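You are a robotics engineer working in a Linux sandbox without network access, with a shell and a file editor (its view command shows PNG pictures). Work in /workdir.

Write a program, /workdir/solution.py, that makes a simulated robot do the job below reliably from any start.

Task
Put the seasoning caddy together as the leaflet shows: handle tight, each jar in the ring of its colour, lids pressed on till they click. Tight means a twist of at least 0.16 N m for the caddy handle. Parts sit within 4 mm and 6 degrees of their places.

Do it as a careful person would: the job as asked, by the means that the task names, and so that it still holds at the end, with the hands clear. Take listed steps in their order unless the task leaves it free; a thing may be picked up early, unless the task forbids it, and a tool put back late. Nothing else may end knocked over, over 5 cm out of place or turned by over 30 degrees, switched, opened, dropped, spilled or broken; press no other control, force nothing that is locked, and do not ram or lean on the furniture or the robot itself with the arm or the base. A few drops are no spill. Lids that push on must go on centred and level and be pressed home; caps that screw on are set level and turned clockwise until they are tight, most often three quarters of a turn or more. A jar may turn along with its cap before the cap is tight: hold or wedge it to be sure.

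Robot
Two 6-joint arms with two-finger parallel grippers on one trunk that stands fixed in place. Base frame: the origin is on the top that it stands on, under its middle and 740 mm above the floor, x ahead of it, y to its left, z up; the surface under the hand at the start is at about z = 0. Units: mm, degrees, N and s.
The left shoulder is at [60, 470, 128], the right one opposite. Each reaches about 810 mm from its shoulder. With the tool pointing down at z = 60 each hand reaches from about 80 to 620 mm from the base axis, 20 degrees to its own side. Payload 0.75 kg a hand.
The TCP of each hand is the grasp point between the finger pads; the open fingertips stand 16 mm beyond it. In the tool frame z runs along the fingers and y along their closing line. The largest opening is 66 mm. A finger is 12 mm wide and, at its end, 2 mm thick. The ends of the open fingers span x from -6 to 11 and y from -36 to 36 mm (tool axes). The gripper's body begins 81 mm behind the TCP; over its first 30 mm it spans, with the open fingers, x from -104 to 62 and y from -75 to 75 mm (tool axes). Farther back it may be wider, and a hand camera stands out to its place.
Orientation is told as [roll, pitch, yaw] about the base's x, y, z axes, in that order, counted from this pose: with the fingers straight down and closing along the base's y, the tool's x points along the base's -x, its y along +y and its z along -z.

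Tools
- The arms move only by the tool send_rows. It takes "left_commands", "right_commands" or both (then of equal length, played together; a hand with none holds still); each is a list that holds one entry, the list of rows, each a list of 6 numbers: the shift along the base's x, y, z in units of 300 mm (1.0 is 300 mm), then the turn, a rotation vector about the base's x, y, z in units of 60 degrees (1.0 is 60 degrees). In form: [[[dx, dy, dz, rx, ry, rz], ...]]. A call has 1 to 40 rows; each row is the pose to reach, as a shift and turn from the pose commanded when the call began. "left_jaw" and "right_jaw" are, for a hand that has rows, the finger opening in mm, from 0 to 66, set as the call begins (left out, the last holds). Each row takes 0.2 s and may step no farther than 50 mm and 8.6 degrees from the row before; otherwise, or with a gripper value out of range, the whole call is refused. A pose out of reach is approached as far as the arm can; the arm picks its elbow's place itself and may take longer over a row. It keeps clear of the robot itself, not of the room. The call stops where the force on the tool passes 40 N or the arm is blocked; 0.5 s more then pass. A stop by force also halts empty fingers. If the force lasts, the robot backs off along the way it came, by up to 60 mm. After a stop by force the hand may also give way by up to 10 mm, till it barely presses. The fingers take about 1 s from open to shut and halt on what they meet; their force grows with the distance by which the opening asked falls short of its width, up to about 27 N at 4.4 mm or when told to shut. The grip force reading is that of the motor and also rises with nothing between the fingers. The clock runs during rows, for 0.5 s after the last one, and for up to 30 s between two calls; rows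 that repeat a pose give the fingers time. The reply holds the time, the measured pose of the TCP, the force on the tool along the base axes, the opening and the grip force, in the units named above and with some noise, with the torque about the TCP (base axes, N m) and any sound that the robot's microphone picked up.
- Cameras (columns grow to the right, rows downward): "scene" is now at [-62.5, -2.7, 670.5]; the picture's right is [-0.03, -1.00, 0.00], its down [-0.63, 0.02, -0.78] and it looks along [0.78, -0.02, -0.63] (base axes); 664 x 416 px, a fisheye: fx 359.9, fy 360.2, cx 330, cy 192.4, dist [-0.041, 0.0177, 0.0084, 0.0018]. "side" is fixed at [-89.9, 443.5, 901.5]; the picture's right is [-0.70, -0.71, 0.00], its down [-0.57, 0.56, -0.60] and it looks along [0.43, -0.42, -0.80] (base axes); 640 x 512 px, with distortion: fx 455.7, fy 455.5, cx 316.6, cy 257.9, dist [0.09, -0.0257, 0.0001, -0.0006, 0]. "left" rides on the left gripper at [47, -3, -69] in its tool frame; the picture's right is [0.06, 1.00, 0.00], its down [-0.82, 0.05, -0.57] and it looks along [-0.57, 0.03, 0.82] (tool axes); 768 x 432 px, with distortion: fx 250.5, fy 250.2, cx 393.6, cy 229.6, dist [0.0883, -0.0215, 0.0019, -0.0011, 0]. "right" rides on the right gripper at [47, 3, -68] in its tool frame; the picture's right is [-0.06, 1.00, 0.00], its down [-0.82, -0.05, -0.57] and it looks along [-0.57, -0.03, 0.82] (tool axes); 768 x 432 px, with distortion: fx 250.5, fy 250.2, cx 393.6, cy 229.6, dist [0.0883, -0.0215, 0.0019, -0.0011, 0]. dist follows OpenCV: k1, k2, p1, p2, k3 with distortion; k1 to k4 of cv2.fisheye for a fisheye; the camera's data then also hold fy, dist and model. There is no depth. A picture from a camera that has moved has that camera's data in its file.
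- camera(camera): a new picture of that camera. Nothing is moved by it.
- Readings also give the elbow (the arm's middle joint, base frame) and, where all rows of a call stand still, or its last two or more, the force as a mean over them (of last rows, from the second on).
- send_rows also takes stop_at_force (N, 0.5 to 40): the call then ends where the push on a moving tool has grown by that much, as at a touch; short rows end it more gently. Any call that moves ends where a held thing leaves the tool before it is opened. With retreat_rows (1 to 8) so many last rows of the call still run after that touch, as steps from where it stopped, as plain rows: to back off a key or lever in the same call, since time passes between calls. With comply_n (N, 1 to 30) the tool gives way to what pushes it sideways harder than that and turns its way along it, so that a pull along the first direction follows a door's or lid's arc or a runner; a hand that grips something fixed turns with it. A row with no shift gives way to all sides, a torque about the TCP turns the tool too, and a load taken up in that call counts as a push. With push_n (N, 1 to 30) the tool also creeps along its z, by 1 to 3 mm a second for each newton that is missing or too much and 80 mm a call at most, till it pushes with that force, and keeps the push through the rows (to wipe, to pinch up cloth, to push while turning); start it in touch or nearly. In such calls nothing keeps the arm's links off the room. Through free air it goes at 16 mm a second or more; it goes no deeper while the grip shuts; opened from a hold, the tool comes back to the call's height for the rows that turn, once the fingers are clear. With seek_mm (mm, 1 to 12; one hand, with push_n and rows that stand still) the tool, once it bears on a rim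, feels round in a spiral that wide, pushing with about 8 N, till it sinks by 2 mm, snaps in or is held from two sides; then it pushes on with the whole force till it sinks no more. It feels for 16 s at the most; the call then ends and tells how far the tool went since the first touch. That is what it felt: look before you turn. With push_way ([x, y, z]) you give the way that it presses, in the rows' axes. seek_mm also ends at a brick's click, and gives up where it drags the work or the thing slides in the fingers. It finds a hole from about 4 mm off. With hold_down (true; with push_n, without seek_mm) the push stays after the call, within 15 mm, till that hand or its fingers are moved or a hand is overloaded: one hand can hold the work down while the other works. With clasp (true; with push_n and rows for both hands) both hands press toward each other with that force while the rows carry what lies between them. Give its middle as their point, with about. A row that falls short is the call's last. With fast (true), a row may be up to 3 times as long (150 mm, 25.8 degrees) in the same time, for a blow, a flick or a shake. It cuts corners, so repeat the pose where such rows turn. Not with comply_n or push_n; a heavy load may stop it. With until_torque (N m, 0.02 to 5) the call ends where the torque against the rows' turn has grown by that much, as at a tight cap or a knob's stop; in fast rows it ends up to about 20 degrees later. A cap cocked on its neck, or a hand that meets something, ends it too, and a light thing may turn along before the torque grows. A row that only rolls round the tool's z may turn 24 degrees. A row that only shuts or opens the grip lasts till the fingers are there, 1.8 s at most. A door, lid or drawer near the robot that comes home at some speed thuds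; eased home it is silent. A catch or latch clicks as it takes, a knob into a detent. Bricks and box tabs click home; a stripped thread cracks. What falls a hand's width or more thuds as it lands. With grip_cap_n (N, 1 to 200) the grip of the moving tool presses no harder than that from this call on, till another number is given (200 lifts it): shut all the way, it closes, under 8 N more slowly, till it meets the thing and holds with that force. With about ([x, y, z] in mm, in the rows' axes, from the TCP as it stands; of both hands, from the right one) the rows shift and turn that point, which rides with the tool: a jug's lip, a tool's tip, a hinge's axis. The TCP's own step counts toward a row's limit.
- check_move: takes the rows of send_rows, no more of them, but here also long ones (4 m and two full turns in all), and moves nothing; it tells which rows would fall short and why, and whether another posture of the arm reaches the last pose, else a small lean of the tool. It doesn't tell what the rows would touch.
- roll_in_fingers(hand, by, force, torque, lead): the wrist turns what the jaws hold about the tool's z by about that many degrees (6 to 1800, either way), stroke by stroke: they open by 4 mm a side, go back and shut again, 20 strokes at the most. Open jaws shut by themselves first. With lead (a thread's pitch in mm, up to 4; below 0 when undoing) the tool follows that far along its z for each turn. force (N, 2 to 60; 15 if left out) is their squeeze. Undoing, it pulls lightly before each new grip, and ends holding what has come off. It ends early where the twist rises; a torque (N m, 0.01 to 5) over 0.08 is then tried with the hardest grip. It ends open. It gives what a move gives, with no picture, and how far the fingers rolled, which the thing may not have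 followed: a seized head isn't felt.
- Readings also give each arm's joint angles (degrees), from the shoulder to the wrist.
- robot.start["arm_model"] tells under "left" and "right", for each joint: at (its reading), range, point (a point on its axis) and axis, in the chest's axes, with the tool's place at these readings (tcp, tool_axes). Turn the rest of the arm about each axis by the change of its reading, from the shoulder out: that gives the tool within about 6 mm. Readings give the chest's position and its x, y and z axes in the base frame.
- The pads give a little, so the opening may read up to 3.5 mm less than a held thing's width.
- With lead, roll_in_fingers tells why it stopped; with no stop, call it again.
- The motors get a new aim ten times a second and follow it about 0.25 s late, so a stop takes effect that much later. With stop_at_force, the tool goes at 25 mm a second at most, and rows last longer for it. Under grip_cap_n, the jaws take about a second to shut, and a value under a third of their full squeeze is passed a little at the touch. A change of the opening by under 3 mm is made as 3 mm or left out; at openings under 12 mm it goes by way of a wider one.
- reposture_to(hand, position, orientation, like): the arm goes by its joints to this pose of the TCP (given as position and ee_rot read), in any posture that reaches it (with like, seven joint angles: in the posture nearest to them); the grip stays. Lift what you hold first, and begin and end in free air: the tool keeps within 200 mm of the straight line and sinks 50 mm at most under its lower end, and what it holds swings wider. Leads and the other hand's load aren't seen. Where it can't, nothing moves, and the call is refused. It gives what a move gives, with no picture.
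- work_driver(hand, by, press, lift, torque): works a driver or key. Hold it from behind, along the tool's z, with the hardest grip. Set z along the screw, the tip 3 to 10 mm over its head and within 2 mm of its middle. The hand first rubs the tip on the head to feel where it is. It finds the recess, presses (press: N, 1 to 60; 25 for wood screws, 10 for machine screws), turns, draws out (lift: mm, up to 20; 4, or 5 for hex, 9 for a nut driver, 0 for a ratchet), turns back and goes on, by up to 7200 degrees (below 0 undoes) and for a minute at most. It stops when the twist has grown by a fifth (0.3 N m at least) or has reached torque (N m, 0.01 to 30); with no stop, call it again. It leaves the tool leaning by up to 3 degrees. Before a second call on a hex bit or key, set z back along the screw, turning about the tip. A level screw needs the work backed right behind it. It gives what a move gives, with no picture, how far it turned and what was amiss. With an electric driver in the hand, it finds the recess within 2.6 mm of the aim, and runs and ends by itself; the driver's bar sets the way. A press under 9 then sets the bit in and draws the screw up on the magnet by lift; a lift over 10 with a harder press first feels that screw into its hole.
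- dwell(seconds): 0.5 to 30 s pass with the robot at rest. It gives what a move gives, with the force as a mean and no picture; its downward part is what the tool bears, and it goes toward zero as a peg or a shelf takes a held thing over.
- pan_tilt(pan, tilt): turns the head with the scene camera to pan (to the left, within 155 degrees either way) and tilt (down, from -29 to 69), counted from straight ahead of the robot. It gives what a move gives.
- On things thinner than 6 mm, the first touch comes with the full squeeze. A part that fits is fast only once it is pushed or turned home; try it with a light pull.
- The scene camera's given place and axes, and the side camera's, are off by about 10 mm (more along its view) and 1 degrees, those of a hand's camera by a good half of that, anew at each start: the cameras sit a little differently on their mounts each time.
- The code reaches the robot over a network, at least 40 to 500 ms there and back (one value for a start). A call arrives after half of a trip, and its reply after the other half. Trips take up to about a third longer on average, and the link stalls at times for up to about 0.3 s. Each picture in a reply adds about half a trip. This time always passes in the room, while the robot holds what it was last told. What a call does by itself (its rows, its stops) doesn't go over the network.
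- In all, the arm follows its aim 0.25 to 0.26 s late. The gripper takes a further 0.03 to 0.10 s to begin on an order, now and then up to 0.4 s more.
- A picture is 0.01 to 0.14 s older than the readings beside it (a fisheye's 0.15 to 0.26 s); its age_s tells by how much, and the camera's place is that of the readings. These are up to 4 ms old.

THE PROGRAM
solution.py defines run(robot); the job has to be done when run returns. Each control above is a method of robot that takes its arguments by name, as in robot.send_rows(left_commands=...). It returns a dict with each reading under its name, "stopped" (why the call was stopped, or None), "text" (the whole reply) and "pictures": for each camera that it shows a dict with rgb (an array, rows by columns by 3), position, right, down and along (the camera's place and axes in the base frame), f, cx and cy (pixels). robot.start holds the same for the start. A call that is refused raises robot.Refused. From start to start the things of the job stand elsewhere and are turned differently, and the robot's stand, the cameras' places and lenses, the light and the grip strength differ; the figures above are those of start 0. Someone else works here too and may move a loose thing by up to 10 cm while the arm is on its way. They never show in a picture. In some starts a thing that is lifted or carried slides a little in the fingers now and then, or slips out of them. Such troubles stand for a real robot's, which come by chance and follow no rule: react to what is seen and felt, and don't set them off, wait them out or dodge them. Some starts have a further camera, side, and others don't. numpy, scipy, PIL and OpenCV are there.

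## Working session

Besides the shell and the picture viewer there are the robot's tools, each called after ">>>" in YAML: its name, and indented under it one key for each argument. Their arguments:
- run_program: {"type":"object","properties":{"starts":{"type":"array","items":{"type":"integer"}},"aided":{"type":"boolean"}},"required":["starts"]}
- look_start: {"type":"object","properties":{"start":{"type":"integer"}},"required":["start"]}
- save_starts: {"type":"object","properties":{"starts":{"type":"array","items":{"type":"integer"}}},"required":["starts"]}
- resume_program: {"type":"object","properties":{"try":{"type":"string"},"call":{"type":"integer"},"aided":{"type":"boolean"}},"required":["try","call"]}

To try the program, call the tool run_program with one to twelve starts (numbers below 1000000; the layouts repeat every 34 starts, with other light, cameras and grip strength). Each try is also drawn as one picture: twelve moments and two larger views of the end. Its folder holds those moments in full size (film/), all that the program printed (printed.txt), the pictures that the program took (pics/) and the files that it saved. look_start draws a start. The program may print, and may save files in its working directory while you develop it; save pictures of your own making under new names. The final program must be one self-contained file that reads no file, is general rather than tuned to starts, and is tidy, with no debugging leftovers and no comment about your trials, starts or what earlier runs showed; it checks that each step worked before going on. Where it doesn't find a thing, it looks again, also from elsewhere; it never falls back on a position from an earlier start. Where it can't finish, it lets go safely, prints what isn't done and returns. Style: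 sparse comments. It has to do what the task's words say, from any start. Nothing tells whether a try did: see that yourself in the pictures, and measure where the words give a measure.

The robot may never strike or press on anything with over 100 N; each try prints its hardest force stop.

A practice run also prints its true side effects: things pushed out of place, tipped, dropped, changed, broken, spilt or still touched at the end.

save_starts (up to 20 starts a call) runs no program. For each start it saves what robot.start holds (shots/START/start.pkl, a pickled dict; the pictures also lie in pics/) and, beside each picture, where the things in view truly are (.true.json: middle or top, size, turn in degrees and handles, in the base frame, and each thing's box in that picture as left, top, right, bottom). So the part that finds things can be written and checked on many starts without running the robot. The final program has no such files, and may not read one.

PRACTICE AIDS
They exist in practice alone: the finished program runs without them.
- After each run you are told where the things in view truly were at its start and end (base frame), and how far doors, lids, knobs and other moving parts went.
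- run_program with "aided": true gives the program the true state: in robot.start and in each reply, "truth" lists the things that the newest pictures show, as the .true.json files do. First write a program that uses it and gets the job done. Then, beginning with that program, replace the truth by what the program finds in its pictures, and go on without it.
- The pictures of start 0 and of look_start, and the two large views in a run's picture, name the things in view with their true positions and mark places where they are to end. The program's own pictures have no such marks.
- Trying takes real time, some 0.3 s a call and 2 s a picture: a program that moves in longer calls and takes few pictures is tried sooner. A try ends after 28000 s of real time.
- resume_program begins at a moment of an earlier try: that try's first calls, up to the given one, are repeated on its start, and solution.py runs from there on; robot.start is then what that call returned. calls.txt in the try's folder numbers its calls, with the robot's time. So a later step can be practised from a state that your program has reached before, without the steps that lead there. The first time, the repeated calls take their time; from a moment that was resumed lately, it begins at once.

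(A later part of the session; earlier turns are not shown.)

```bash
cd /workdir && cat src/a_geom* src/b_arm*
```

```text
"""Assembles the seasoning caddy: spacers, plate, handle, jars, lids, spoons. Units: mm, degrees."""
import functools
import itertools

import cv2
import numpy as np
from scipy.spatial.transform import Rotation

UP = np.array([0.0, 0.0, 1.0])
DOWNWARD = np.diag([-1.0, 1.0, -1.0])
CORNERS = np.array([(1, 1), (-1, 1), (-1, -1), (1, -1)], float)


class Retry(Exception):
    """A step went wrong in a way that a fresh look at the doubted thing may mend."""

    def __init__(self, why, doubted=None):
        super().__init__(why)
        self.doubted = doubted


class GiveUp(Exception):
    """The job can't be finished."""


# ---------------------------------------------------------------- geometry

def norm(v, axis=-1):
    return np.sqrt(np.sum(np.square(v), axis=axis))


def unit(v):
    v = np.asarray(v, float)
    return v / (norm(v)[..., None] + 1e-12)


def wrap(angle, period=360.0):
    return (angle + period / 2) % period - period / 2


def turn(vector):
    return Rotation.from_rotvec(vector, degrees=True).as_matrix()


def spin(axis, angle):
    """Rotation matrices about one coordinate axis."""
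    angle = np.radians(angle)
    R = np.zeros(np.shape(angle) + (3, 3))
    i, j = (axis + 1) % 3, (axis + 2) % 3
    R[..., axis, axis] = 1
    R[..., i, i] = R[..., j, j] = np.cos(angle)
    R[..., j, i] = np.sin(angle)
    R[..., i, j] = -np.sin(angle)
    return R


def swing(a, b):
    """The shortest rotation vector that takes direction a to b."""
    axis = np.cross(a, b)
    if norm(axis) < 1e-9 and np.dot(a, b) < 0:
        return 180 * unit(np.cross(a, [0.6, 0.8, 0.0]))
    return unit(axis) * np.degrees(np.arctan2(norm(axis), np.dot(a, b)))


def pose(R=None, p=(0, 0, 0)):
    R = np.eye(3) if R is None else R
    T = np.zeros(np.broadcast_shapes(R.shape[:-2], np.shape(p)[:-1]) + (4, 4))
    T[..., :3, :3], T[..., :3, 3], T[..., 3, 3] = R, p, 1
    return T


def flat(x, y, z=0.0, yaw=0.0):
    return pose(spin(2, yaw), (x, y, z))


def inverse(T):
    R = np.swapaxes(T[..., :3, :3], -1, -2)
    return pose(R, -(R @ T[..., :3, 3:])[..., 0])


def carry(T, points):
    return np.asarray(points, float) @ np.swapaxes(T[..., :3, :3], -1, -2) + (
        T[:3, 3] if T.ndim == 2 else T[..., None, :3, 3])


def shifted(T, shift):
    return pose(T[..., :3, :3], T[..., :3, 3] + shift)


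def twist(T):
    return np.concatenate([T[..., :3, 3], Rotation.from_matrix(T[..., :3, :3]).as_rotvec(degrees=True)], -1)


def apart(A, B):
    """The shift and the rotation vector that take pose B to A."""
    return np.concatenate([A[..., :3, 3] - B[..., :3, 3], twist(A @ inverse(B))[..., 3:]], -1)


def untwist(x):
    x = np.asarray(x, float)
    return pose(turn(x[..., 3:]), x[..., :3])


def yaw_of(T):
    return np.degrees(np.arctan2(T[..., 1, 0] - T[..., 0, 1], T[..., 0, 0] + T[..., 1, 1]))


def bearing(v):
    return np.degrees(np.arctan2(v[..., 1], v[..., 0]))


def lean_of(T):
    return np.degrees(np.arccos(np.clip(T[..., 2, 2], -1, 1)))


def tool_turn(yaw, pitch=0.0, roll=0.0):
    """Fingers down; a positive pitch lowers the camera's side of the hand."""
    return spin(2, yaw) @ spin(1, -np.asarray(pitch, float)) @ spin(0, roll) @ DOWNWARD


# ---------------------------------------------------------------- arms

ELBOW_SET, UPPER_RISE, FOREARM, WRIST_TO_TCP = 59.55, 300.0, 300.0, 199.8
JOINT_LOW = np.array([-170.0, -100, 24, -100, 14, -167])
JOINT_HIGH = np.array([170.0, 67, 174, 100, 122, 167])
JOINT_PLAY = np.array([0.25, 0.54, 0.47, 0.12, 0.13, 0.29])


def forward(q):
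    """The tool's pose from the shoulder for joint angles q."""
    q = np.asarray(q, float)
    upper = spin(2, q[..., 0]) @ spin(1, q[..., 1])
    fore = upper @ spin(1, q[..., 2])
    R = fore @ spin(2, q[..., 3]) @ spin(1, q[..., 4]) @ spin(2, q[..., 5])
    return pose(R, upper @ [ELBOW_SET, 0, UPPER_RISE] + fore[..., 2] * FOREARM + R[..., 2] * WRIST_TO_TCP)


def backward(T):
    """Joint angles for poses from the shoulder; the elbow's is negative beyond reach."""
    wrist = T[..., :3, 3] - T[..., :3, 2] * WRIST_TO_TCP
    out, high = norm(wrist[..., :2]), wrist[..., 2]
    upper, bent = np.hypot(ELBOW_SET, UPPER_RISE), np.arctan2(ELBOW_SET, UPPER_RISE)
    cosine = (out ** 2 + high ** 2 - upper ** 2 - FOREARM ** 2) / (2 * upper * FOREARM)
    fold = np.arccos(np.clip(cosine, -1, 1))
    lift = np.arctan2(out, high) - np.arctan2(FOREARM * np.sin(fold), upper + FOREARM * np.cos(fold)) - bent
    q0, q1, q2 = bearing(wrist), np.degrees(lift), np.degrees(fold + bent)
    W = np.swapaxes(spin(2, q0) @ spin(1, q1 + q2), -1, -2) @ T[..., :3, :3]
    q5 = np.degrees(np.arctan2(W[..., 2, 1], -W[..., 2, 0]))
    return np.stack([q0, q1, q2 - 500 * np.maximum(cosine - 1, 0), bearing(W[..., :3, 2]), lean_of(W), q5], -1)


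def sag(q):
    """By how much the joints' aims must differ from q to bear the arm's weight."""
    upper, fore = np.sin(np.radians([q[..., 1] + 11.2, q[..., 1] + q[..., 2]]))
    tool = forward(q * [0, 1, 1, 1, 1, 1])[..., 0, 2]
    elbow = 0.55 * fore + 0.2 * tool
    return -np.stack([0 * tool, 0.85 * upper + elbow, elbow, 0 * tool, 0.3 * tool, 0 * tool], -1)


def straight(A, B, step=20.0, angle=6.0):
    """Poses along a straight line, without the first."""
    shift, rotation = B[:3, 3] - A[:3, 3], twist(B @ inverse(A))[3:]
    n = int(max(norm(shift) / step, norm(rotation) / angle)) + 1
    t = np.arange(1, n + 1)[:, None] / n
    return pose(turn(t * rotation) @ A[:3, :3], A[:3, 3] + t * shift)


class Arm:
    """One arm. Poses are true ones: the readings put right by the calibration."""

    SPREAD = np.array([0.8, 0.6, 0.6, 2.5, 2.5, 3.5, 5.0, 4.0, 6.0, 0.6, 0.6, 0.6,
                       1.5, 1.5, 0.5, 0.1, 0.1, 0.1])

    def __init__(self, robot, side):
        self.robot, self.side = robot, side
        start = robot.start
        self.shoulder = np.add(start["arm_model"][side]["point"][1], start["chest position"])
        self.errors = np.zeros(18)  # joint offsets, camera mount, shoulder mount
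        self.note(start)
        self.anchor()
        self.lens = inverse(self.read_pose(start)) @ camera_pose(start["pictures"][side])
        self.load, self.grip = None, None  # the thing held, and its pose in the tool's frame
        self.parked = False

    def read_pose(self, reply):
        R = Rotation.from_euler("xyz", reply[self.side + "_ee_rot"], degrees=True).as_matrix()
        return pose(R @ DOWNWARD, reply[self.side + "_position"])

    def note(self, reply):
        self.q = backward(shifted(self.read_pose(reply), -self.shoulder))
        self.width, self.force = reply[self.side + "_width"], np.array(reply[self.side + "_contact_force"])
        self.clock = reply["clock"]  #DBG

    def tool_at(self, q, errors=None):
        errors = self.errors if errors is None else errors
        return shifted(untwist(errors[12:]) @ forward(q + errors[:6]), self.shoulder)

    def mount(self, errors=None):
        errors = self.errors if errors is None else errors
        return pose(turn(errors[9:12]) @ self.lens[:3, :3], self.lens[:3, 3] + errors[6:9])

    @property
    def tool(self):
        return self.tool_at(self.q)

    def joints(self, T):
        q = backward(inverse(untwist(self.errors[12:])) @ shifted(T, -self.shoulder)) - self.errors[:6]
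        q[..., 5] = wrap(q[..., 5])
        return q

    def slack(self, T):
        """How many degrees the tightest joint has to spare at these poses."""
        q = self.joints(T)
        return np.minimum(q - JOINT_LOW, JOINT_HIGH - q).min(-1)

    def within_reach(self, T, pull=0.0):
        """The pose, drawn toward the middle of the arm's range as far as needed, and then some."""
        out = (T[:3, 3] - self.shoulder) * [1, 1, 0]
        options = shifted(T, np.arange(0, 200, 5)[:, None] * unit(out) * np.sign(350 - norm(out)))
        return options[min(np.argmax(self.slack(options) > -1) + int(pull / 5), 39)]

    def route(self, A, B):
        """Poses from A to B by the joints, with a load kept as level as the arm allows."""
        ends = self.joints(np.array([A, B]))
        steps = np.abs(apart(*(self.tool_at(np.linspace(*ends, 13)[part]) for part in (slice(1, 13), slice(12)))))
        t = np.linspace(0, 1, int(12 * max(norm(steps[:, :3]).max() / 44, norm(steps[:, 3:]).max() / 7.6)) + 2)[1:, None]
        path = self.tool_at(ends[0] + t * (ends[1] - ends[0]))
        if self.load:
            axes = path[:, :3, :3] @ self.grip[:3, 2]
            wanted = unit((1 - t) * (A[:3, :3] @ self.grip[:3, 2]) + t * axes[-1])
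            righting = np.array([swing(a, b) for a, b in zip(axes, wanted)])
            for share in (1, 0.6, 0.3):
                level = pose(turn(share * righting) @ path[:, :3, :3], path[:, :3, 3])
                if self.slack(level).min() > -1.5:
                    return level
        return path

    def aims_for(self, joints):
        """The aims that lead through these joint angles, each joint aimed ahead by its friction band."""
        last, aims = self.meant, [self.aim]
        lead = self.aim - last - sag(last)
        for q in joints:
            moves = np.abs(q - last) > 0.04
            lead = np.where(moves, np.sign(q - last) * JOINT_PLAY, lead * [0, 1, 1, 1, 1, 1])
            last = np.where(moves, q, last)
            aim = last + sag(last) + lead
            step = apart(forward(aim), forward(aims[-1]))
            aims += list(np.linspace(aims[-1], aim, int(max(norm(step[:3]) / 47, norm(step[3:]) / 8.2)) + 2)[1:])
        return np.array(aims[1:])

    def send(self, aims, jaw=None, learn=0.0):
        """Plays the aims as rows. A share of the miss, in free air, is put down to the aim lying elsewhere."""
        T, origin = forward(aims), forward(self.aim)
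        rows = np.c_[(T[:, :3, 3] - origin[:3, 3]) / 300, twist(T @ inverse(origin))[:, 3:] / 60]
        options = {self.side + "_commands": [rows.round(6).tolist()]}
        if jaw is not None:
            options[self.side + "_jaw"] = float(np.clip(jaw, 0, 66))
        expected = self.q
        for middle in aims - sag(aims):
            expected = np.clip(expected, middle - JOINT_PLAY, middle + JOINT_PLAY)
        reply = self.robot.send_rows(**options)
        self.note(reply)
        self.aim = aims[-1] + learn * (self.q - expected)
        dbg(self.side, len(rows), 'learn', learn, 'miss', apart(forward(self.q), forward(expected)), 'dq', 10 * (self.q - expected), 'q', self.q, 'F', self.force, 'w', self.width, reply['stopped'] or '', to='arm')  #DBG
        if reply["stopped"] or "out of reach" in reply["text"]:
            self.anchor()
        return reply

    def anchor(self):
        """Takes up the aim anew after the robot has set it by itself."""
        self.aim, self.meant, self.landings = self.q + sag(self.q), self.q, 0

    def run(self, joints, jaw=None, learn=1.0, pressing=False):
        if np.minimum(joints - JOINT_LOW, JOINT_HIGH - joints).min() < -6:
            raise Retry("a pose is out of reach")
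        aims, self.meant = self.aims_for(joints), joints[-1]
        if learn == 1:
            self.landings = 0
        for part in np.array_split(aims, (len(aims) + 39) // 40):
            reply = self.send(part, jaw, learn)
            if reply["stopped"] and not pressing:
                raise Retry("the hand was stopped: " + reply["stopped"])
        return reply

    def follow(self, path, **options):
        return self.run(self.joints(path), **options)

    def rise(self, height, **options):
        goal = self.within_reach(shifted(self.tool, height * UP))
        return self.follow(np.concatenate([straight(self.tool, goal, 15), [goal]]), **options)

    def sink_to(self, T, **options):
        return self.follow(np.concatenate([straight(self.tool_at(self.meant), T, 5), [T]]), learn=0.0, **options)

    def sink(self, depth, **options):
        return self.sink_to(shifted(self.tool_at(self.meant), -depth * UP), **options)

    def roll_to(self, angle):
        """Turns the last joint alone; gives the torque against a clockwise turn."""
        path = np.linspace(self.meant, np.r_[self.meant[:5], angle], int(abs(angle - self.meant[5]) / 8.1) + 2)
        return self.run(path[1:], learn=0.0)[self.side + "_wrist_torque"][2]

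    def relax(self):
        """Stops pressing, and stays where it is."""
        self.meant = self.q
        return self.send((self.q + sag(self.q))[None])

    def set_jaw(self, width):
        return self.send(self.aim[None], width)

    def arrive(self, T, points, within, tries=4, stroke=1.0):
        """Comes down on a pose, always from the same side, till these points of the tool are true to it."""
        q = self.joints(T)
        back = self.joints(shifted(T, 12 * UP)) - q
        back = stroke * np.where(back < 0, -1, 1) * np.maximum(np.abs(back), 0.5)
        for attempt in range(tries):
            self.landings += 1
            self.run(q + back * np.array([1, 1, 0.5, 0, 0])[:, None], learn=max(0.9 / self.landings, 0.25))
            miss = carry(self.tool, points) - carry(T, points)
            dbg('    arrive', miss.mean(0), norm(miss[:, :2]).max())  #DBG
            if norm(miss[:, :2]).max() < within * (1 + 0.15 * attempt) and np.abs(miss[:, 2]).max() < 3:
                break
```

```bash
cd /workdir && cat src/c_view* src/d_shapes*
```

```text
# ---------------------------------------------------------------- pictures

FINGER_RIM = np.array([(-29, 200, -60), (-29, 7.9, -60), (-1.7, 0.3, 16.5), (8.7, 0, 16.5), (20.6, 30, -46), (22.5, 200, -46)])


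def camera_pose(picture):
    R = Rotation.from_matrix(np.c_[picture["right"], picture["down"], picture["along"]]).as_matrix()
    return pose(R, picture["position"])


def sample(image, uv):
    """Interpolated values at pixel places of any shape."""
    spots = np.ascontiguousarray(uv, np.float32).reshape(-1, 2)
    count = len(spots)
    spots = np.concatenate([spots, np.zeros((1024 - count % 1024, 2), np.float32)]).reshape(-1, 1024, 2)
    values = cv2.remap(image, spots, None, cv2.INTER_LINEAR, borderMode=cv2.BORDER_REPLICATE)
    return values.reshape((-1,) + image.shape[2:])[:count].reshape(uv.shape[:-1] + image.shape[2:])


class View:
    """A picture and its camera. A hand camera's pose follows the arm's calibration."""

    def __init__(self, picture, arm=None):
        self.picture, self.arm = picture, arm
        self.stand = camera_pose(picture)
        self.grains = {}
        if arm:
            self.q = backward(shifted(self.stand @ inverse(arm.lens), -arm.shoulder))
            self.width = arm.width
        self.unmask()

    @property
    def pose(self):
        return self.arm.tool_at(self.q) @ self.arm.mount() if self.arm else self.stand

    def pixels(self, points):
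        """Pixel places of points in the camera's frame."""
        p, k = self.picture, self.picture["dist"]
        depth = np.maximum(points[..., 2], 1e-3)
        x, y = points[..., 0] / depth, points[..., 1] / depth
        r2 = x * x + y * y + 1e-12
        if p["model"] == "fisheye":
            t = np.arctan(np.sqrt(r2))
            t2 = np.minimum(t * t, 1.5)
            gain = t * (1 + t2 * (k[0] + t2 * (k[1] + t2 * (k[2] + t2 * k[3])))) / np.sqrt(r2)
            u, v = x * gain, y * gain
        else:
            t2 = np.minimum(r2, 3.2)
            gain = 1 + t2 * (k[0] + t2 * (k[1] + t2 * k[4]))
            near = t2 / r2
            u = x * gain + near * (2 * k[2] * x * y + k[3] * (r2 + 2 * x * x))
            v = y * gain + near * (2 * k[3] * x * y + k[2] * (r2 + 2 * y * y))
        return np.clip(np.stack([p["f"] * u + p["cx"], p["fy"] * v + p["cy"]], -1), -3000, 3000)

    def project(self, points):
        return self.pixels(carry(inverse(self.pose), points))

    def ground(self, uv, z):
        """Where the rays through these pixels meet a level plane."""
        uv = np.asarray(uv, float)
        rays = np.zeros(uv.shape[:-1] + (3,)) + UP
        for _ in range(12):
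            gain = 1 + np.sum(rays[..., :2] ** 2, -1, keepdims=True) * (self.picture["model"] == "fisheye")
            rays[..., :2] += 0.85 * gain * (uv - self.pixels(rays)) / self.picture["f"]
        C = self.pose
        rays = rays @ C[:3, :3].T
        return C[:3, 3] + rays * (z - C[2, 3]) / np.minimum(rays[..., 2:], -1e-3)

    def sees(self, uv):
        rows, columns = self.free.shape
        return self.free[np.clip(uv[..., 1].astype(int), 0, rows - 1), np.clip(uv[..., 0].astype(int), 0, columns - 1)] > 0

    def hide(self, outline, margin=3):
        """Masks a polygon of pixel places."""
        outline = [np.round(outline).astype(np.int32)]
        cv2.fillPoly(self.free, outline, 0)
        cv2.polylines(self.free, outline, True, 0, 2 * margin)

    def hide_thing(self, kind, M):
        local = carry(inverse(self.pose) @ M, kind.skin)
        if (local[:, 2] > 10).any():
            self.hide(cv2.convexHull(self.pixels(local[local[:, 2] > 10]).astype(np.float32))[:, 0])

    def unmask(self):
        self.free = np.zeros(self.picture["rgb"].shape[:2], np.uint8)
        self.free[4:-4, 4:-4] = 1
        if self.arm:
            rim = np.vstack([np.linspace(a, b, 12) for a, b in zip(FINGER_RIM, FINGER_RIM[1:])]) + [0, self.width / 2, 0]
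            for side in (1, -1):
                self.hide(self.pixels(carry(inverse(self.arm.mount()), rim * [1, side, 1])))

    def despeckled(self):
        size = 9 if self.arm else 3
        return cv2.medianBlur(cv2.medianBlur(self.picture["rgb"], size), size)

    @functools.lru_cache(6)
    def image(self, plain=False):
        return cv2.GaussianBlur((self.despeckled if plain else self.picture["rgb"]).astype(np.float32), (0, 0), 0.7)

    def grain(self, uv, plain, blur):
        """The way that edges run at these pixels, as the cosine and sine of twice their normal's angle."""
        shrink = 2 if blur > 2 else 1
        if (plain, blur) not in self.grains:
            soft = cv2.GaussianBlur(40 * np.log(self.image(plain) + 25), (0, 0), blur)
            gx, gy = (cv2.Sobel(soft, -1, *way)[::shrink, ::shrink] * (blur + 0.7) / 8 for way in ((1, 0), (0, 1)))
            xx, xy, yy = (cv2.transform(g, np.ones((1, 3))) for g in (gx * gx, gx * gy, gy * gy))
            self.grains[plain, blur] = (128 + 127 * cv2.merge([xx - yy, 2 * xy]) / (xx + yy + 3)[..., None]).round().astype(np.uint8)
        return (sample(self.grains[plain, blur], uv / shrink).astype(np.float32) - 128) / 127

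    def tint(self, points, plain=False):
        """The logarithms of red to green and of green to blue at these points."""
        uv = self.project(points)
        tint = -np.diff(np.log(sample(self.image(plain), uv) + 8))
        return np.where(self.sees(uv)[..., None], tint, np.nan)


def traced(view, T, points, tangents):
    """Pixel places and normals of edge points at pose T in the camera's frame."""
    uv = view.pixels(carry(T, points))
    along = unit(view.pixels(carry(T, points + 0.2 * tangents)) - uv)
    return uv, along[..., ::-1] * [1, -1]


def find_edges(image, uv, normals, reach):
    """For each point, the offset along its normal and the strength of the likeliest edge."""
    steps = np.arange(-reach - 1, reach + 1.01, 0.5)
    spots = uv[:, None] + steps[:, None] * normals[:, None]
    aside = 1.2 * normals[:, None, ::-1] * [1, -1]
    profile = sample(image, np.stack([spots - aside, spots, spots + aside])).mean(0)
    rise = 40 * norm(profile[:, 2:] - profile[:, :-2]) / (profile.mean((1, 2))[:, None] + 25)
    steps = steps[1:-1]
    peak = (rise[:, 1:-1] >= rise[:, :-2]) & (rise[:, 1:-1] > rise[:, 2:])
    merit = peak * np.sqrt(rise[:, 1:-1]) * np.exp(-(steps[1:-1] / reach) ** 2)
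    i, j = np.arange(len(uv)), merit.argmax(1) + 1
    a, b, c = rise[i, j - 1], rise[i, j], rise[i, j + 1]
    return steps[j] + 0.5 * np.clip(0.5 * (a - c) / (a - 2 * b + c - 1e-9), -1, 1), b * (merit.max(1) > 0)


class Fit:
    """The pose of a shape, fitted to the edges in some views. Spread is the prior on its twist in a frame."""

    def __init__(self, shape, M, views, spread, reaches=(5, 3, 2, 1.5), frame=None, prior=None):
        prior, cameras = M if prior is None else prior, [view.pose for view in views]
        A = np.eye(6)
        if frame is not None:
            A[:3, 3:] = np.radians(np.cross(np.eye(3), frame[:3, 3] - M[:3, 3]).T)
            A = np.kron(np.eye(2), frame[:3, :3].T) @ A
        stiffness = A.T @ (A / np.square(spread)[:, None])
        for reach in reaches:
            rows = [self.measure(shape, M, view, C, reach) for view, C in zip(views, cameras)]
            J, offsets, strength = (np.concatenate(part) for part in zip(*rows))
            step = np.zeros(6)
            for scale in (0.6, 0.4, 0.3, 0.25):
                miss = offsets - J @ step
                weight = np.clip(strength / 2.5 - 0.2, 0, 1) / (1 + (miss / (scale * reach)) ** 2) ** 2 / 0.5 ** 2
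                self.information = J.T @ (J * weight[:, None])
                step = np.linalg.solve(self.information + stiffness, J.T @ (weight * offsets) - stiffness @ apart(M, prior))
            M = pose(turn(step[3:]) @ M[:3, :3], M[:3, 3] + step[:3])
        self.pose, self.count = M, len(miss)
        self.share = np.sum((np.abs(miss) < 0.6) * np.clip(strength - 0.5, 0, 1)) / (len(miss) + 3)

    @staticmethod
    def measure(shape, M, view, C, reach):
        T = inverse(C) @ M
        points, tangents = shape.edges(inverse(T)[:3, 3])
        uv, normals = traced(view, T, points, tangents)
        seen = view.sees(uv) & view.sees(uv + reach * normals) & view.sees(uv - reach * normals)
        points, uv, normals = points[seen], uv[seen], normals[seen]
        pull = np.einsum("anb,nb->na", view.pixels(carry(T, points) + 0.1 * C[:3, None, :3]) - uv, normals) / 0.1
        J = np.c_[pull, np.radians(np.cross(points @ M[:3, :3].T, pull))]
        return (J,) + find_edges(view.image(shape.speckled), uv, normals, reach)


def outline_score(shape, M, shifts, view, blur):
    """How well edges run along the shape's outline at each shift of its pose, and the share in sight."""
    C = view.pose
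    T = inverse(C) @ M
    points, tangents = shape.edges(inverse(T)[:3, 3], coarse=True)
    normals = traced(view, T, points, tangents)[1]
    uv = view.pixels((carry(T, points) + (shifts @ C[:3, :3])[:, None]).astype(np.float32))
    nx, ny = normals.T.astype(np.float32)
    grain, seen = view.grain(uv, shape.speckled, blur), view.sees(uv)
    return np.mean(seen * (grain[..., 0] * (nx * nx - ny * ny) + grain[..., 1] * 2 * nx * ny), 1), seen.mean(1)


def grid(half, step):
    line = np.arange(-(half // step), half // step + 1) * step
    return np.array([(x, y, 0.0) for x in line for y in line])


def search(shape, poses, views, shifts, blur):
    """The best score and pose among these poses, each tried at all shifts."""
    best = (-9.0, poses[0])
    for M in poses:
        score, seen = np.sum([outline_score(shape, M, shifts, view, blur) for view in views], 0)
        score = score / (seen + 0.25)
        if score.max() > best[0]:
            best = (score.max(), shifted(M, shifts[score.argmax()]))
    return best


# ---------------------------------------------------------------- shapes

def circle(r, z, x=0.0, y=0.0, gap=2.5):
    count = max(int(2 * np.pi * r / gap), 12)
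    a = np.arange(count) * 2 * np.pi / count
    return np.c_[x + r * np.cos(a), y + r * np.sin(a), z + 0 * a, -np.sin(a), np.cos(a), 0 * a]


def stroke(a, b, gap=2.5):
    a, b = np.array(a, float), np.array(b, float)
    count = max(int(norm(b - a) / gap), 1)
    return np.c_[a + (np.arange(count)[:, None] + 0.5) / count * (b - a), np.tile(unit(b - a), (count, 1))]


def square(half, z, x=0.0):
    corners = half * CORNERS + [x, 0]
    return [stroke([*a, z], [*b, z], 6) for a, b in zip(corners, np.roll(corners, 1, 0))]


class Shape:
    speckled = False

    def edges(self, eye, coarse=False):
        """Points and tangents of the edges that show from this eye."""
        lines = self.lines(eye)
        if coarse:
            lines = lines[::len(lines) // 110 + 1]
        ways = unit(eye - lines[:, :3])
        probes = lines[:, None, :3] + ways[:, None] * np.array([1.0, 2, 4, 7, 11, 16, 22, 30, 40, 52, 66])[:, None]
        lines = lines[~self.covers(probes).any(1)]
        return lines[:, :3], lines[:, 3:]


class Lathe(Shape):
    """A turned shape: its profile as (radius, height), and the circles that show as edges even off its outline."""

    def __init__(self, profile, rims, at=(0, 0), gap=2.5):
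        self.r, self.z = np.array(profile, float).T
        self.at, self.gap = np.r_[at, 0.0], gap
        self.rims = np.vstack([circle(r, z, *at, gap) for r, z in rims])
        normals = np.c_[np.r_[0, np.diff(self.z), 0], np.r_[-1, -np.diff(self.r), 1]]
        self.bends = [(circle(r, z, *at, gap), r, z, normals[i:i + 2]) for i, (r, z) in enumerate(profile) if (r, z) not in rims]

    def lines(self, eye):
        eye, lines = eye - self.at, [self.rims]
        for ring, r, z, normals in self.bends:
            facing = np.outer((ring[:, :2] - self.at[:2]) @ eye[:2] / r - r, normals[:, 0]) + (eye[2] - z) * normals[:, 1]
            lines.append(ring[facing.prod(1) < 0])
        for r0, r1, z0, z1 in zip(self.r, self.r[1:], self.z, self.z[1:]):
            cosine = (r0 + (eye[2] - z0) * (r1 - r0) / max(z1 - z0, 1e-3)) / (norm(eye[:2]) + 1e-6)
            if z1 - z0 > 0.5 and abs(cosine) < 1:
                gap = self.gap * norm(eye - z0 * UP) / np.sqrt(abs(norm(eye[:2]) ** 2 - r0 ** 2) + 1)
                for a in np.arctan2(eye[1], eye[0]) + np.arccos(cosine) * np.array([1, -1]):
                    way = np.array([np.cos(a), np.sin(a), 0])
                    lines.append(stroke(self.at + r0 * way + z0 * UP, self.at + r1 * way + z1 * UP, gap))
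        return np.vstack(lines)

    def covers(self, points):
        points = points - self.at
        return norm(points[..., :2]) < np.interp(points[..., 2], self.z, self.r, 0, 0) - 0.15


class Board(Shape):
    """A board with marks on its top and turned parts that stand on it."""

    def __init__(self, half, low, high, marks=(), posts=()):
        self.half, self.low, self.high, self.posts = half * np.ones(2), low, high, posts
        self.fixed = np.vstack(square(half, low) + square(half, high) + list(marks))

    def lines(self, eye):
        return np.vstack([self.fixed] + [post.lines(eye) for post in self.posts])

    def covers(self, points):
        height = points[..., 2]
        inside = (np.abs(points[..., :2]) < self.half).all(-1) & (height > self.low) & (height < self.high)
        for post in self.posts:
            inside |= post.covers(points)
        return inside


class Spoon(Shape):
    """A stick with half an ellipsoid on top, its hollow toward x. The stick shows from a height on."""

    def __init__(self, shown, r=4.5, top=80, middle=(3.6, 0, 96), half=(7, 10.4, 14.1)):
        self.stick = Lathe([(r, shown), (r, top)], [(r, shown)])
        self.middle, self.half = np.array(middle, float), np.array(half, float)

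    def lines(self, eye):
        eye_ = (eye - self.middle) / self.half
        way, far = unit(eye_), norm(eye_)
        ring = circle(1, 0, gap=0.2).reshape(-1, 2, 3)
        limb = np.sqrt(1 - far ** -2) * ring @ turn(swing(UP, way)).T + [way / far, 0 * way]
        bowl = np.concatenate([np.roll(ring, 1, -1), limb[limb[:, 0, 0] < -0.2]]) * self.half
        return np.vstack([self.stick.lines(eye), np.c_[bowl[:, 0] + self.middle, unit(bowl[:, 1])]])

    def covers(self, points):
        inner = (points - self.middle) / self.half
        return self.stick.covers(points) | (norm(inner) < 0.97) & (inner[..., 0] < 0)


def block(half_x, half_y, low, high, x=0.0, y=0.0, corner=0.0):
    return x, y, (low + high) / 2, half_x, half_y, (high - low) / 2, corner


def drum(r, low, high, x=0.0, y=0.0):
    return block(r, r, low, high, x, y, r)


class Kind:
    """What a thing looks like and the room it takes."""

    def __init__(self, name, shape, solids):
        self.name, self.shape, self.solids = name, shape, np.array(solids, float)
        self.low = (self.solids[:, :3] - self.solids[:, 3:6]).min(0)
        self.high = (self.solids[:, :3] + self.solids[:, 3:6]).max(0)
        self.middle = (self.low + self.high) / 2

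    def skin(self):
        """Points over its surface."""
        points = []
        for x, y, z, half_x, half_y, half_z, corner in self.solids:
            rim = circle(half_x, 0, gap=10)[:, :3] if corner == half_x else np.vstack(square((half_x, half_y), 0))[::2, :3]
            points += [rim + [x, y, height] for height in np.linspace(z - half_z, z + half_z, int(half_z / 10) + 2)]
            if half_x > 50:
                points.append(grid(half_x, 18) + [x, y, z - half_z])
        return np.vstack(points)


SIDES = np.array([(1, 0), (0, 1), (-1, 0), (0, -1)], float)
PINS, RINGS, SPOON_HOLES = 80 * CORNERS, 42 * CORNERS, 74 * SIDES
RACK_HOLES = [(0, y) for y in (-105, -35, 35, 105)]
BOARD_TOP, PLATE_TOP, MAT_TOP, SPOON_DEPTH = 18.0, 50.0, 10.0, 24.0

BASE = Kind("base", Board(94.7, 4.2, 16.6, posts=[Lathe([(2.9, 18), (2.9, 52), (1.8, 54)], [(2.9, 18.2), (1.8, 54)], c) for c in PINS]
                          + [Lathe([(7.9, 18), (7.9, 44), (2.9, 44), (2.9, 60), (1.9, 62)], [(7.8, 18), (7.9, 44), (2.8, 44.4), (1.9, 62)])]),
            [block(95, 95, 0, 18), drum(8, 0, 44), drum(3, 0, 62)] + [drum(3, 0, 54, *c) for c in PINS])
PLATE = Kind("plate", Board(93, -6, 0, [circle(r, 0.25, *c, 5) for c in RINGS for r in (27.1, 34)] + [circle(3.9, 0)]
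                            + [circle(4.05, 0, *c) for c in PINS] + [circle(5.6, 0, *c) for c in SPOON_HOLES]),
             [block(93, 93, -6, 0)] + [drum(8, -26, 0, *c) for c in SPOON_HOLES])
SPACER = Kind("spacer", Lathe([(7.9, 0), (7.9, 26)], [(7.9, 0), (7.9, 26), (4.3, 0), (4.3, 26)], gap=1.5), [drum(8, 0, 26)])
HANDLE = Kind("handle", Lathe([(8.9, 0), (8.9, 14), (5.9, 22.5), (5.9, 60.3), (13.7, 68.8), (13.7, 90), (10, 93.3)],
                              [(8.9, 0)]),
              [drum(9, 0, 18), drum(6, 0, 70), drum(14, 64, 94)])
JAR = Kind("jar", Lathe([(25.7, 1.5), (25.7, 50)], [(25.7, 1.5), (25.7, 50), (25.9, 66)]), [drum(26.5, 0, 66)])
JAR.shape.speckled = True
LID = Kind("lid", Lathe([(22, 0), (22, 6), (26, 6), (26, 11), (8.8, 11), (8.8, 23.5), (7, 26)], [(26, 6), (26, 11), (8.8, 11), (8.8, 23.5)]),
           [drum(26.5, 0, 12), drum(9, 0, 26)])
SPOON = Kind("spoon", Spoon(27), [drum(4.5, 0, 85), block(4.5, 10.5, 82, 110, corner=4)])
RACK = Kind("rack", Board((14, 125), 10, 37, [circle(5.6, 37, *c) for c in RACK_HOLES] + square((125, 158), MAT_TOP, -95)),
            [block(14, 125, 0, 37), block(125, 158, 0, MAT_TOP, -95)])
MAT = Kind("mat", Board((125, 145), 0, MAT_TOP), [block(125, 145, 0, MAT_TOP)] + [drum(2.5, 0, 22, x, 115) for x in range(-98, 99, 49)])
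LEAFLET = Kind("leaflet", Board((148.5, 210.7), -0.5, 0), [block(151, 213, -120, 0)])
LEAFLET_LEAN = flat(0, 0, 6) @ pose(spin(1, -60)) @ flat(148.5, 0)
WALLS = Kind("walls", None, [block(100, 2000, 0, 2000, 305), block(2000, 100, 0, 2000, y=-710)])
TRUNK = Kind("trunk", None, [drum(55, 0, 45), drum(45, 0, 300, -10), drum(90, 250, 800, -60)])
IDLE_HAND = Kind("idle hand", None, [drum(45, -20, 400), drum(115, 65, 400)])
ARM_FOOT = Kind("arm's foot", None, [drum(106, 0, 80), drum(72, 0, 170)])
```

```bash
cd /workdir && cat src/e_rig* src/f_room* src/g_cell*
```

```text
# ---------------------------------------------------------------- calibration

class Thing:
    def __init__(self, kind, pose):
        self.kind, self.pose, self.name = kind, pose, kind.name
        self.done, self.colour, self.tint, self.mark = False, None, None, None

    @property
    def middle(self):
        return carry(self.pose, self.kind.middle)


class Rig:
    """Calibrates the arms on sightings of level things that stand still."""

    FLOOR = np.diag([0.15, 0.15, 0.15, 0.05, 0.05, 0.05]) ** 2

    def __init__(self, arms):
        self.arms, self.marks, self.heights, self.sightings = arms, [], [], {}

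    def mark(self, M):
        self.marks.append(np.r_[M[:3, 3], yaw_of(M)])
        self.heights.append(M[2, 3])
        return len(self.marks) - 1

    def place_of(self, mark):
        return flat(*self.marks[mark])

    def add(self, view, mark, fit):
        noise = np.linalg.inv(fit.information + 1e-3 * np.eye(6)) + self.FLOOR
        self.sightings[id(view), mark] = (self.arms.index(view.arm), view.q, mark, inverse(view.pose) @ fit.pose,
                                          np.linalg.cholesky(np.linalg.inv(noise)).T)

    def forget(self, view, mark):
        self.sightings.pop((id(view), mark), None)

    def solve(self, rounds=2):
        side, q, mark, seen, whiten = (np.array(column) for column in zip(*self.sightings.values()))
        n = len(Arm.SPREAD)

        def misfit(x):
            marks, found = x[2 * n:].reshape(-1, 4), np.zeros_like(seen)
            for i, arm in enumerate(self.arms):
                errors = x[i * n:i * n + n]
                found[side == i] = arm.tool_at(q[side == i], errors) @ arm.mount(errors) @ seen[side == i]
            gap = apart(found, pose(spin(2, marks[mark, 3]), marks[mark, :3]))
            return np.r_[(whiten @ gap[..., None]).ravel(), x[:2 * n] / np.tile(Arm.SPREAD, 2), (marks[:, 2] - self.heights) / 0.3]

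        x = np.concatenate([arm.errors for arm in self.arms] + self.marks)
        for _ in range(rounds):
            miss = misfit(x)
            J = np.stack([misfit(x + 0.01 * e) - miss for e in np.eye(len(x))], 1) / 0.01
            weight = np.ones(len(miss))
            for _ in range(10):
                step = -np.linalg.solve(J.T @ (J * weight[:, None]) + 1e-4 * np.eye(len(x)), J.T @ (weight * miss))
                self.strain = np.sum((miss + J @ step)[:6 * len(q)].reshape(-1, 6) ** 2, 1)
                weight[:6 * len(q)] = np.repeat(1 / (1 + self.strain / 15), 6)
            x = x + step
        self.arms[0].errors, self.arms[1].errors, self.marks = x[:n], x[n:2 * n], list(x[2 * n:].reshape(-1, 4))


# ---------------------------------------------------------------- room to move

FINGER_BALLS = np.array([(x, y, z, r) for z, y, r, xs in (
    (15.2, 1.3, 1.3, (-0.5, 3.5, 7.5)), (9, 2.7, 2.2, (-2, 3, 8)), (2, 4.5, 3.3, (-3.5, 2.5, 8.5)), (-8, 7.5, 5, (-5.5, 1.5, 8.5)),
    (-20, 11, 8, (-8, 0, 9)), (-35, 15, 12, (-11, 9)), (-52, 19, 16, (-13, 9)), (-70, 23, 20, (-13, 13))) for x in xs])
BODY_BALLS = np.array([(x, y, -98, 21) for x in (-14, 14) for y in (-60, -36, -12, 12, 36, 60)]
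                      + [(-84, 0, -115, 38), (-45, 0, -130, 24), (52, 0, -78, 17), (0, 0, -135, 38), (0, 0, -170, 38), (0, 0, -200, 40)])


def hand_balls(width):
    finger = FINGER_BALLS + [0, width / 2, 0, 0]
    return np.vstack([finger, finger * [1, -1, 1, 1], BODY_BALLS])


def gaps(things, centres, most=40.0):
    """The distance of each point from the nearest thing or the table, up to a limit."""
    least = np.minimum(centres[..., 2], most)
    for thing in things:
        solids = thing.kind.solids
        local = carry(inverse(thing.pose), centres)
        near = ((local > thing.kind.low - most) & (local < thing.kind.high + most)).all(-1)
        if near.any():
            corner = solids[:, 6]
            d = np.abs(local[near][:, None] - solids[:, :3]) - solids[:, 3:6]
            d = np.stack([box_distance(d[..., :2] + corner[:, None]) - corner, d[..., 2]], -1)
            least[near] = np.minimum(least[near], box_distance(d).min(-1))
    return least


def box_distance(d):
    return norm(np.maximum(d, 0)) + np.minimum(d.max(-1), 0)


def clearance(arm, T, balls, things):
    """How far the forearm and these balls of the tool's frame stay from the things at each pose, up to 25 mm."""
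    q = arm.joints(T)
    fore = (spin(2, q[:, 0]) @ spin(1, q[:, 1] + np.maximum(q[:, 2], 12)))[:, None, :, 2]
    forearm = carry(T, [(0, 0, -WRIST_TO_TCP)]) - fore * np.array([45, 90, 135, 180])[:, None]
    centres = np.concatenate([carry(T, balls[:, :3]), forearm], 1)
    return np.minimum((gaps(things, centres, 65.0) - np.r_[balls[:, 3], [40] * 4]).min(1), 25)


# ---------------------------------------------------------------- moving about

class Cell:
    """The arms and the things around them."""

    def __init__(self, robot):
        self.robot = robot
        self.arms = [Arm(robot, "left"), Arm(robot, "right")]
        self.things = [Thing(TRUNK, np.eye(4))] + [Thing(ARM_FOOT, flat(*arm.shoulder[:2])) for arm in self.arms]
        self.floor = 150.0  # hands and loads cross the table above this

    def all_of(self, *kinds):
        return [thing for thing in self.things if thing.kind in kinds]

    def other(self, arm):
        return self.arms[arm is self.arms[0]]

    @staticmethod
    def rest_of(arm):
        return arm.shoulder * [0, 0.87, 0] + [290, 0, 250]

    @staticmethod
    def balls(arm, width):
        if not arm.load:
            return hand_balls(width)
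        return np.vstack([hand_balls(width), np.pad(carry(arm.grip, arm.load.kind.skin), ((0, 0), (0, 1)))])

    def room(self, arm, T, balls, without=()):
        things = [thing for thing in self.things if thing not in without and thing is not arm.load]
        return clearance(arm, T, balls, things + [Thing(IDLE_HAND, flat(*self.rest_of(self.other(arm))))])

    def ways(self, arm, here, goal, balls):
        """Ways from one pose to another, the lowest first, each as a list of legs."""
        hang = max(T[2, 3] - np.min(carry(T, balls[:, :3])[:, 2] - balls[:, 3]) for T in (here, goal))
        step = apart(goal, here)
        if norm(step[:2]) < 30 and norm(step[3:]) < 20:
            yield [straight(here, goal, 20)]
        for rise in (0, 25, 50, 80, 120, 160):
            height = max(here[2, 3], goal[2, 3], self.floor + hang) + rise
            for pull in (0, 70, 140):
                up, over = (arm.within_reach(shifted(T, (height - T[2, 3]) * UP), pull) for T in (here, goal))
                yield [straight(here, up, 28), arm.route(up, over), straight(over, goal, 28)]

    def travel(self, arm, goal, jaw=None):
        """Takes the hand over whatever is in the way to a pose."""
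        if not self.other(arm).parked:
            self.park(self.other(arm))
        arm.parked = False
        here, balls = arm.tool, self.balls(arm, max(arm.width, jaw or 0))
        ends, best = self.room(arm, np.array([here, goal]), balls), (-np.inf, None)
        for legs in self.ways(arm, here, goal, balls):
            path = np.concatenate([[here]] + legs)
            if arm.slack(path[1:]).min() < min(arm.slack(here), 0) - 2:
                continue
            path = np.concatenate([straight(A, B, 12) for A, B in zip(path, path[1:])])
            wanted = [min(end, 10) - 2.5 + 0.2 * (norm(path[:, :2, 3] - T[:2, 3]) + norm(apart(path, T)[:, 3:]))
                      for end, T in zip(ends, (here, goal))]
            margin = np.min(self.room(arm, path, balls) - np.minimum(np.minimum(*wanted), 18))
            if arm.load and arm.load.kind is JAR:
                margin = min(margin, max(lean_of(here @ arm.grip), 10) + 3 - lean_of(path @ arm.grip).max())
            if margin > best[0]:
                best = (margin, legs)
            if margin >= 0:
                break
        dbg('  travel', arm.side, goal[:3, 3], 'margin', best[0])  #DBG
        if best[0] < -10:
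            raise Retry("no free way for the hand")
        arm.follow(np.concatenate([np.concatenate([leg, leg[-1:][:len(leg) > 1]]) for leg in best[1]]), jaw=jaw)

    def park(self, arm):
        other = self.other(arm)
        other.parked, was = True, other.parked
        options = pose(tool_turn(np.arange(-180, 180, 20)), self.rest_of(arm))
        fit = (arm.slack(options) > 0) & (self.room(arm, options, hand_balls(66)) > 20)
        try:
            self.travel(arm, options[np.argmin(np.abs(arm.joints(options)[:, 5] - np.clip(arm.q[5], -60, 60)) + 1000 * ~fit)])
            arm.parked = True
        finally:
            other.parked = was

    def shoot(self, arm):
        reply = self.robot.camera(camera=arm.side)
        DBG['truth'] = reply.get('truth')  #DBG
        return View(reply["pictures"][arm.side], arm)

    def vantages(self, arm, target, distance, pitches=(-40, -25, -10, 5, 20, 35), rolls=(-20, 0, 20)):
        """Free poses from which the camera has the target above the fingers."""
        R = tool_turn(*np.array(list(itertools.product(range(-180, 180, 15), pitches, rolls)), float).T)
        T = pose(R, target - R @ carry(arm.mount(), distance * unit([0, -0.5, 1])))
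        T = T[(arm.slack(T) > 4) & (T[:, 2, 3] > self.floor + 15)]
        return T[self.room(arm, T, hand_balls(66)) > 20] if len(T) else T

    def look(self, target, distance=260.0, aside=(0, 0), arms=None):
        """A picture of a place, from above it or from some way aside, by the hand that is better placed."""
        best = (np.inf, None, None)
        for arm in arms or self.arms:
            T = self.vantages(arm, target, distance)
            if len(T):
                q = arm.joints(T)
                cost = norm((T @ arm.mount())[:, :2, 3] - target[:2] - aside) / 3 + 0.15 * np.abs(q[:, 5] - arm.q[5]) + 15 * arm.parked
                if cost.min() < best[0]:
                    best = (cost.min(), arm, T[cost.argmin()])
        _, arm, T = best
        if not arm:
            return []
        try:
            self.travel(arm, T, None if arm.load else 66)
        except Retry:
            return []
        return [self.shoot(arm)]
```

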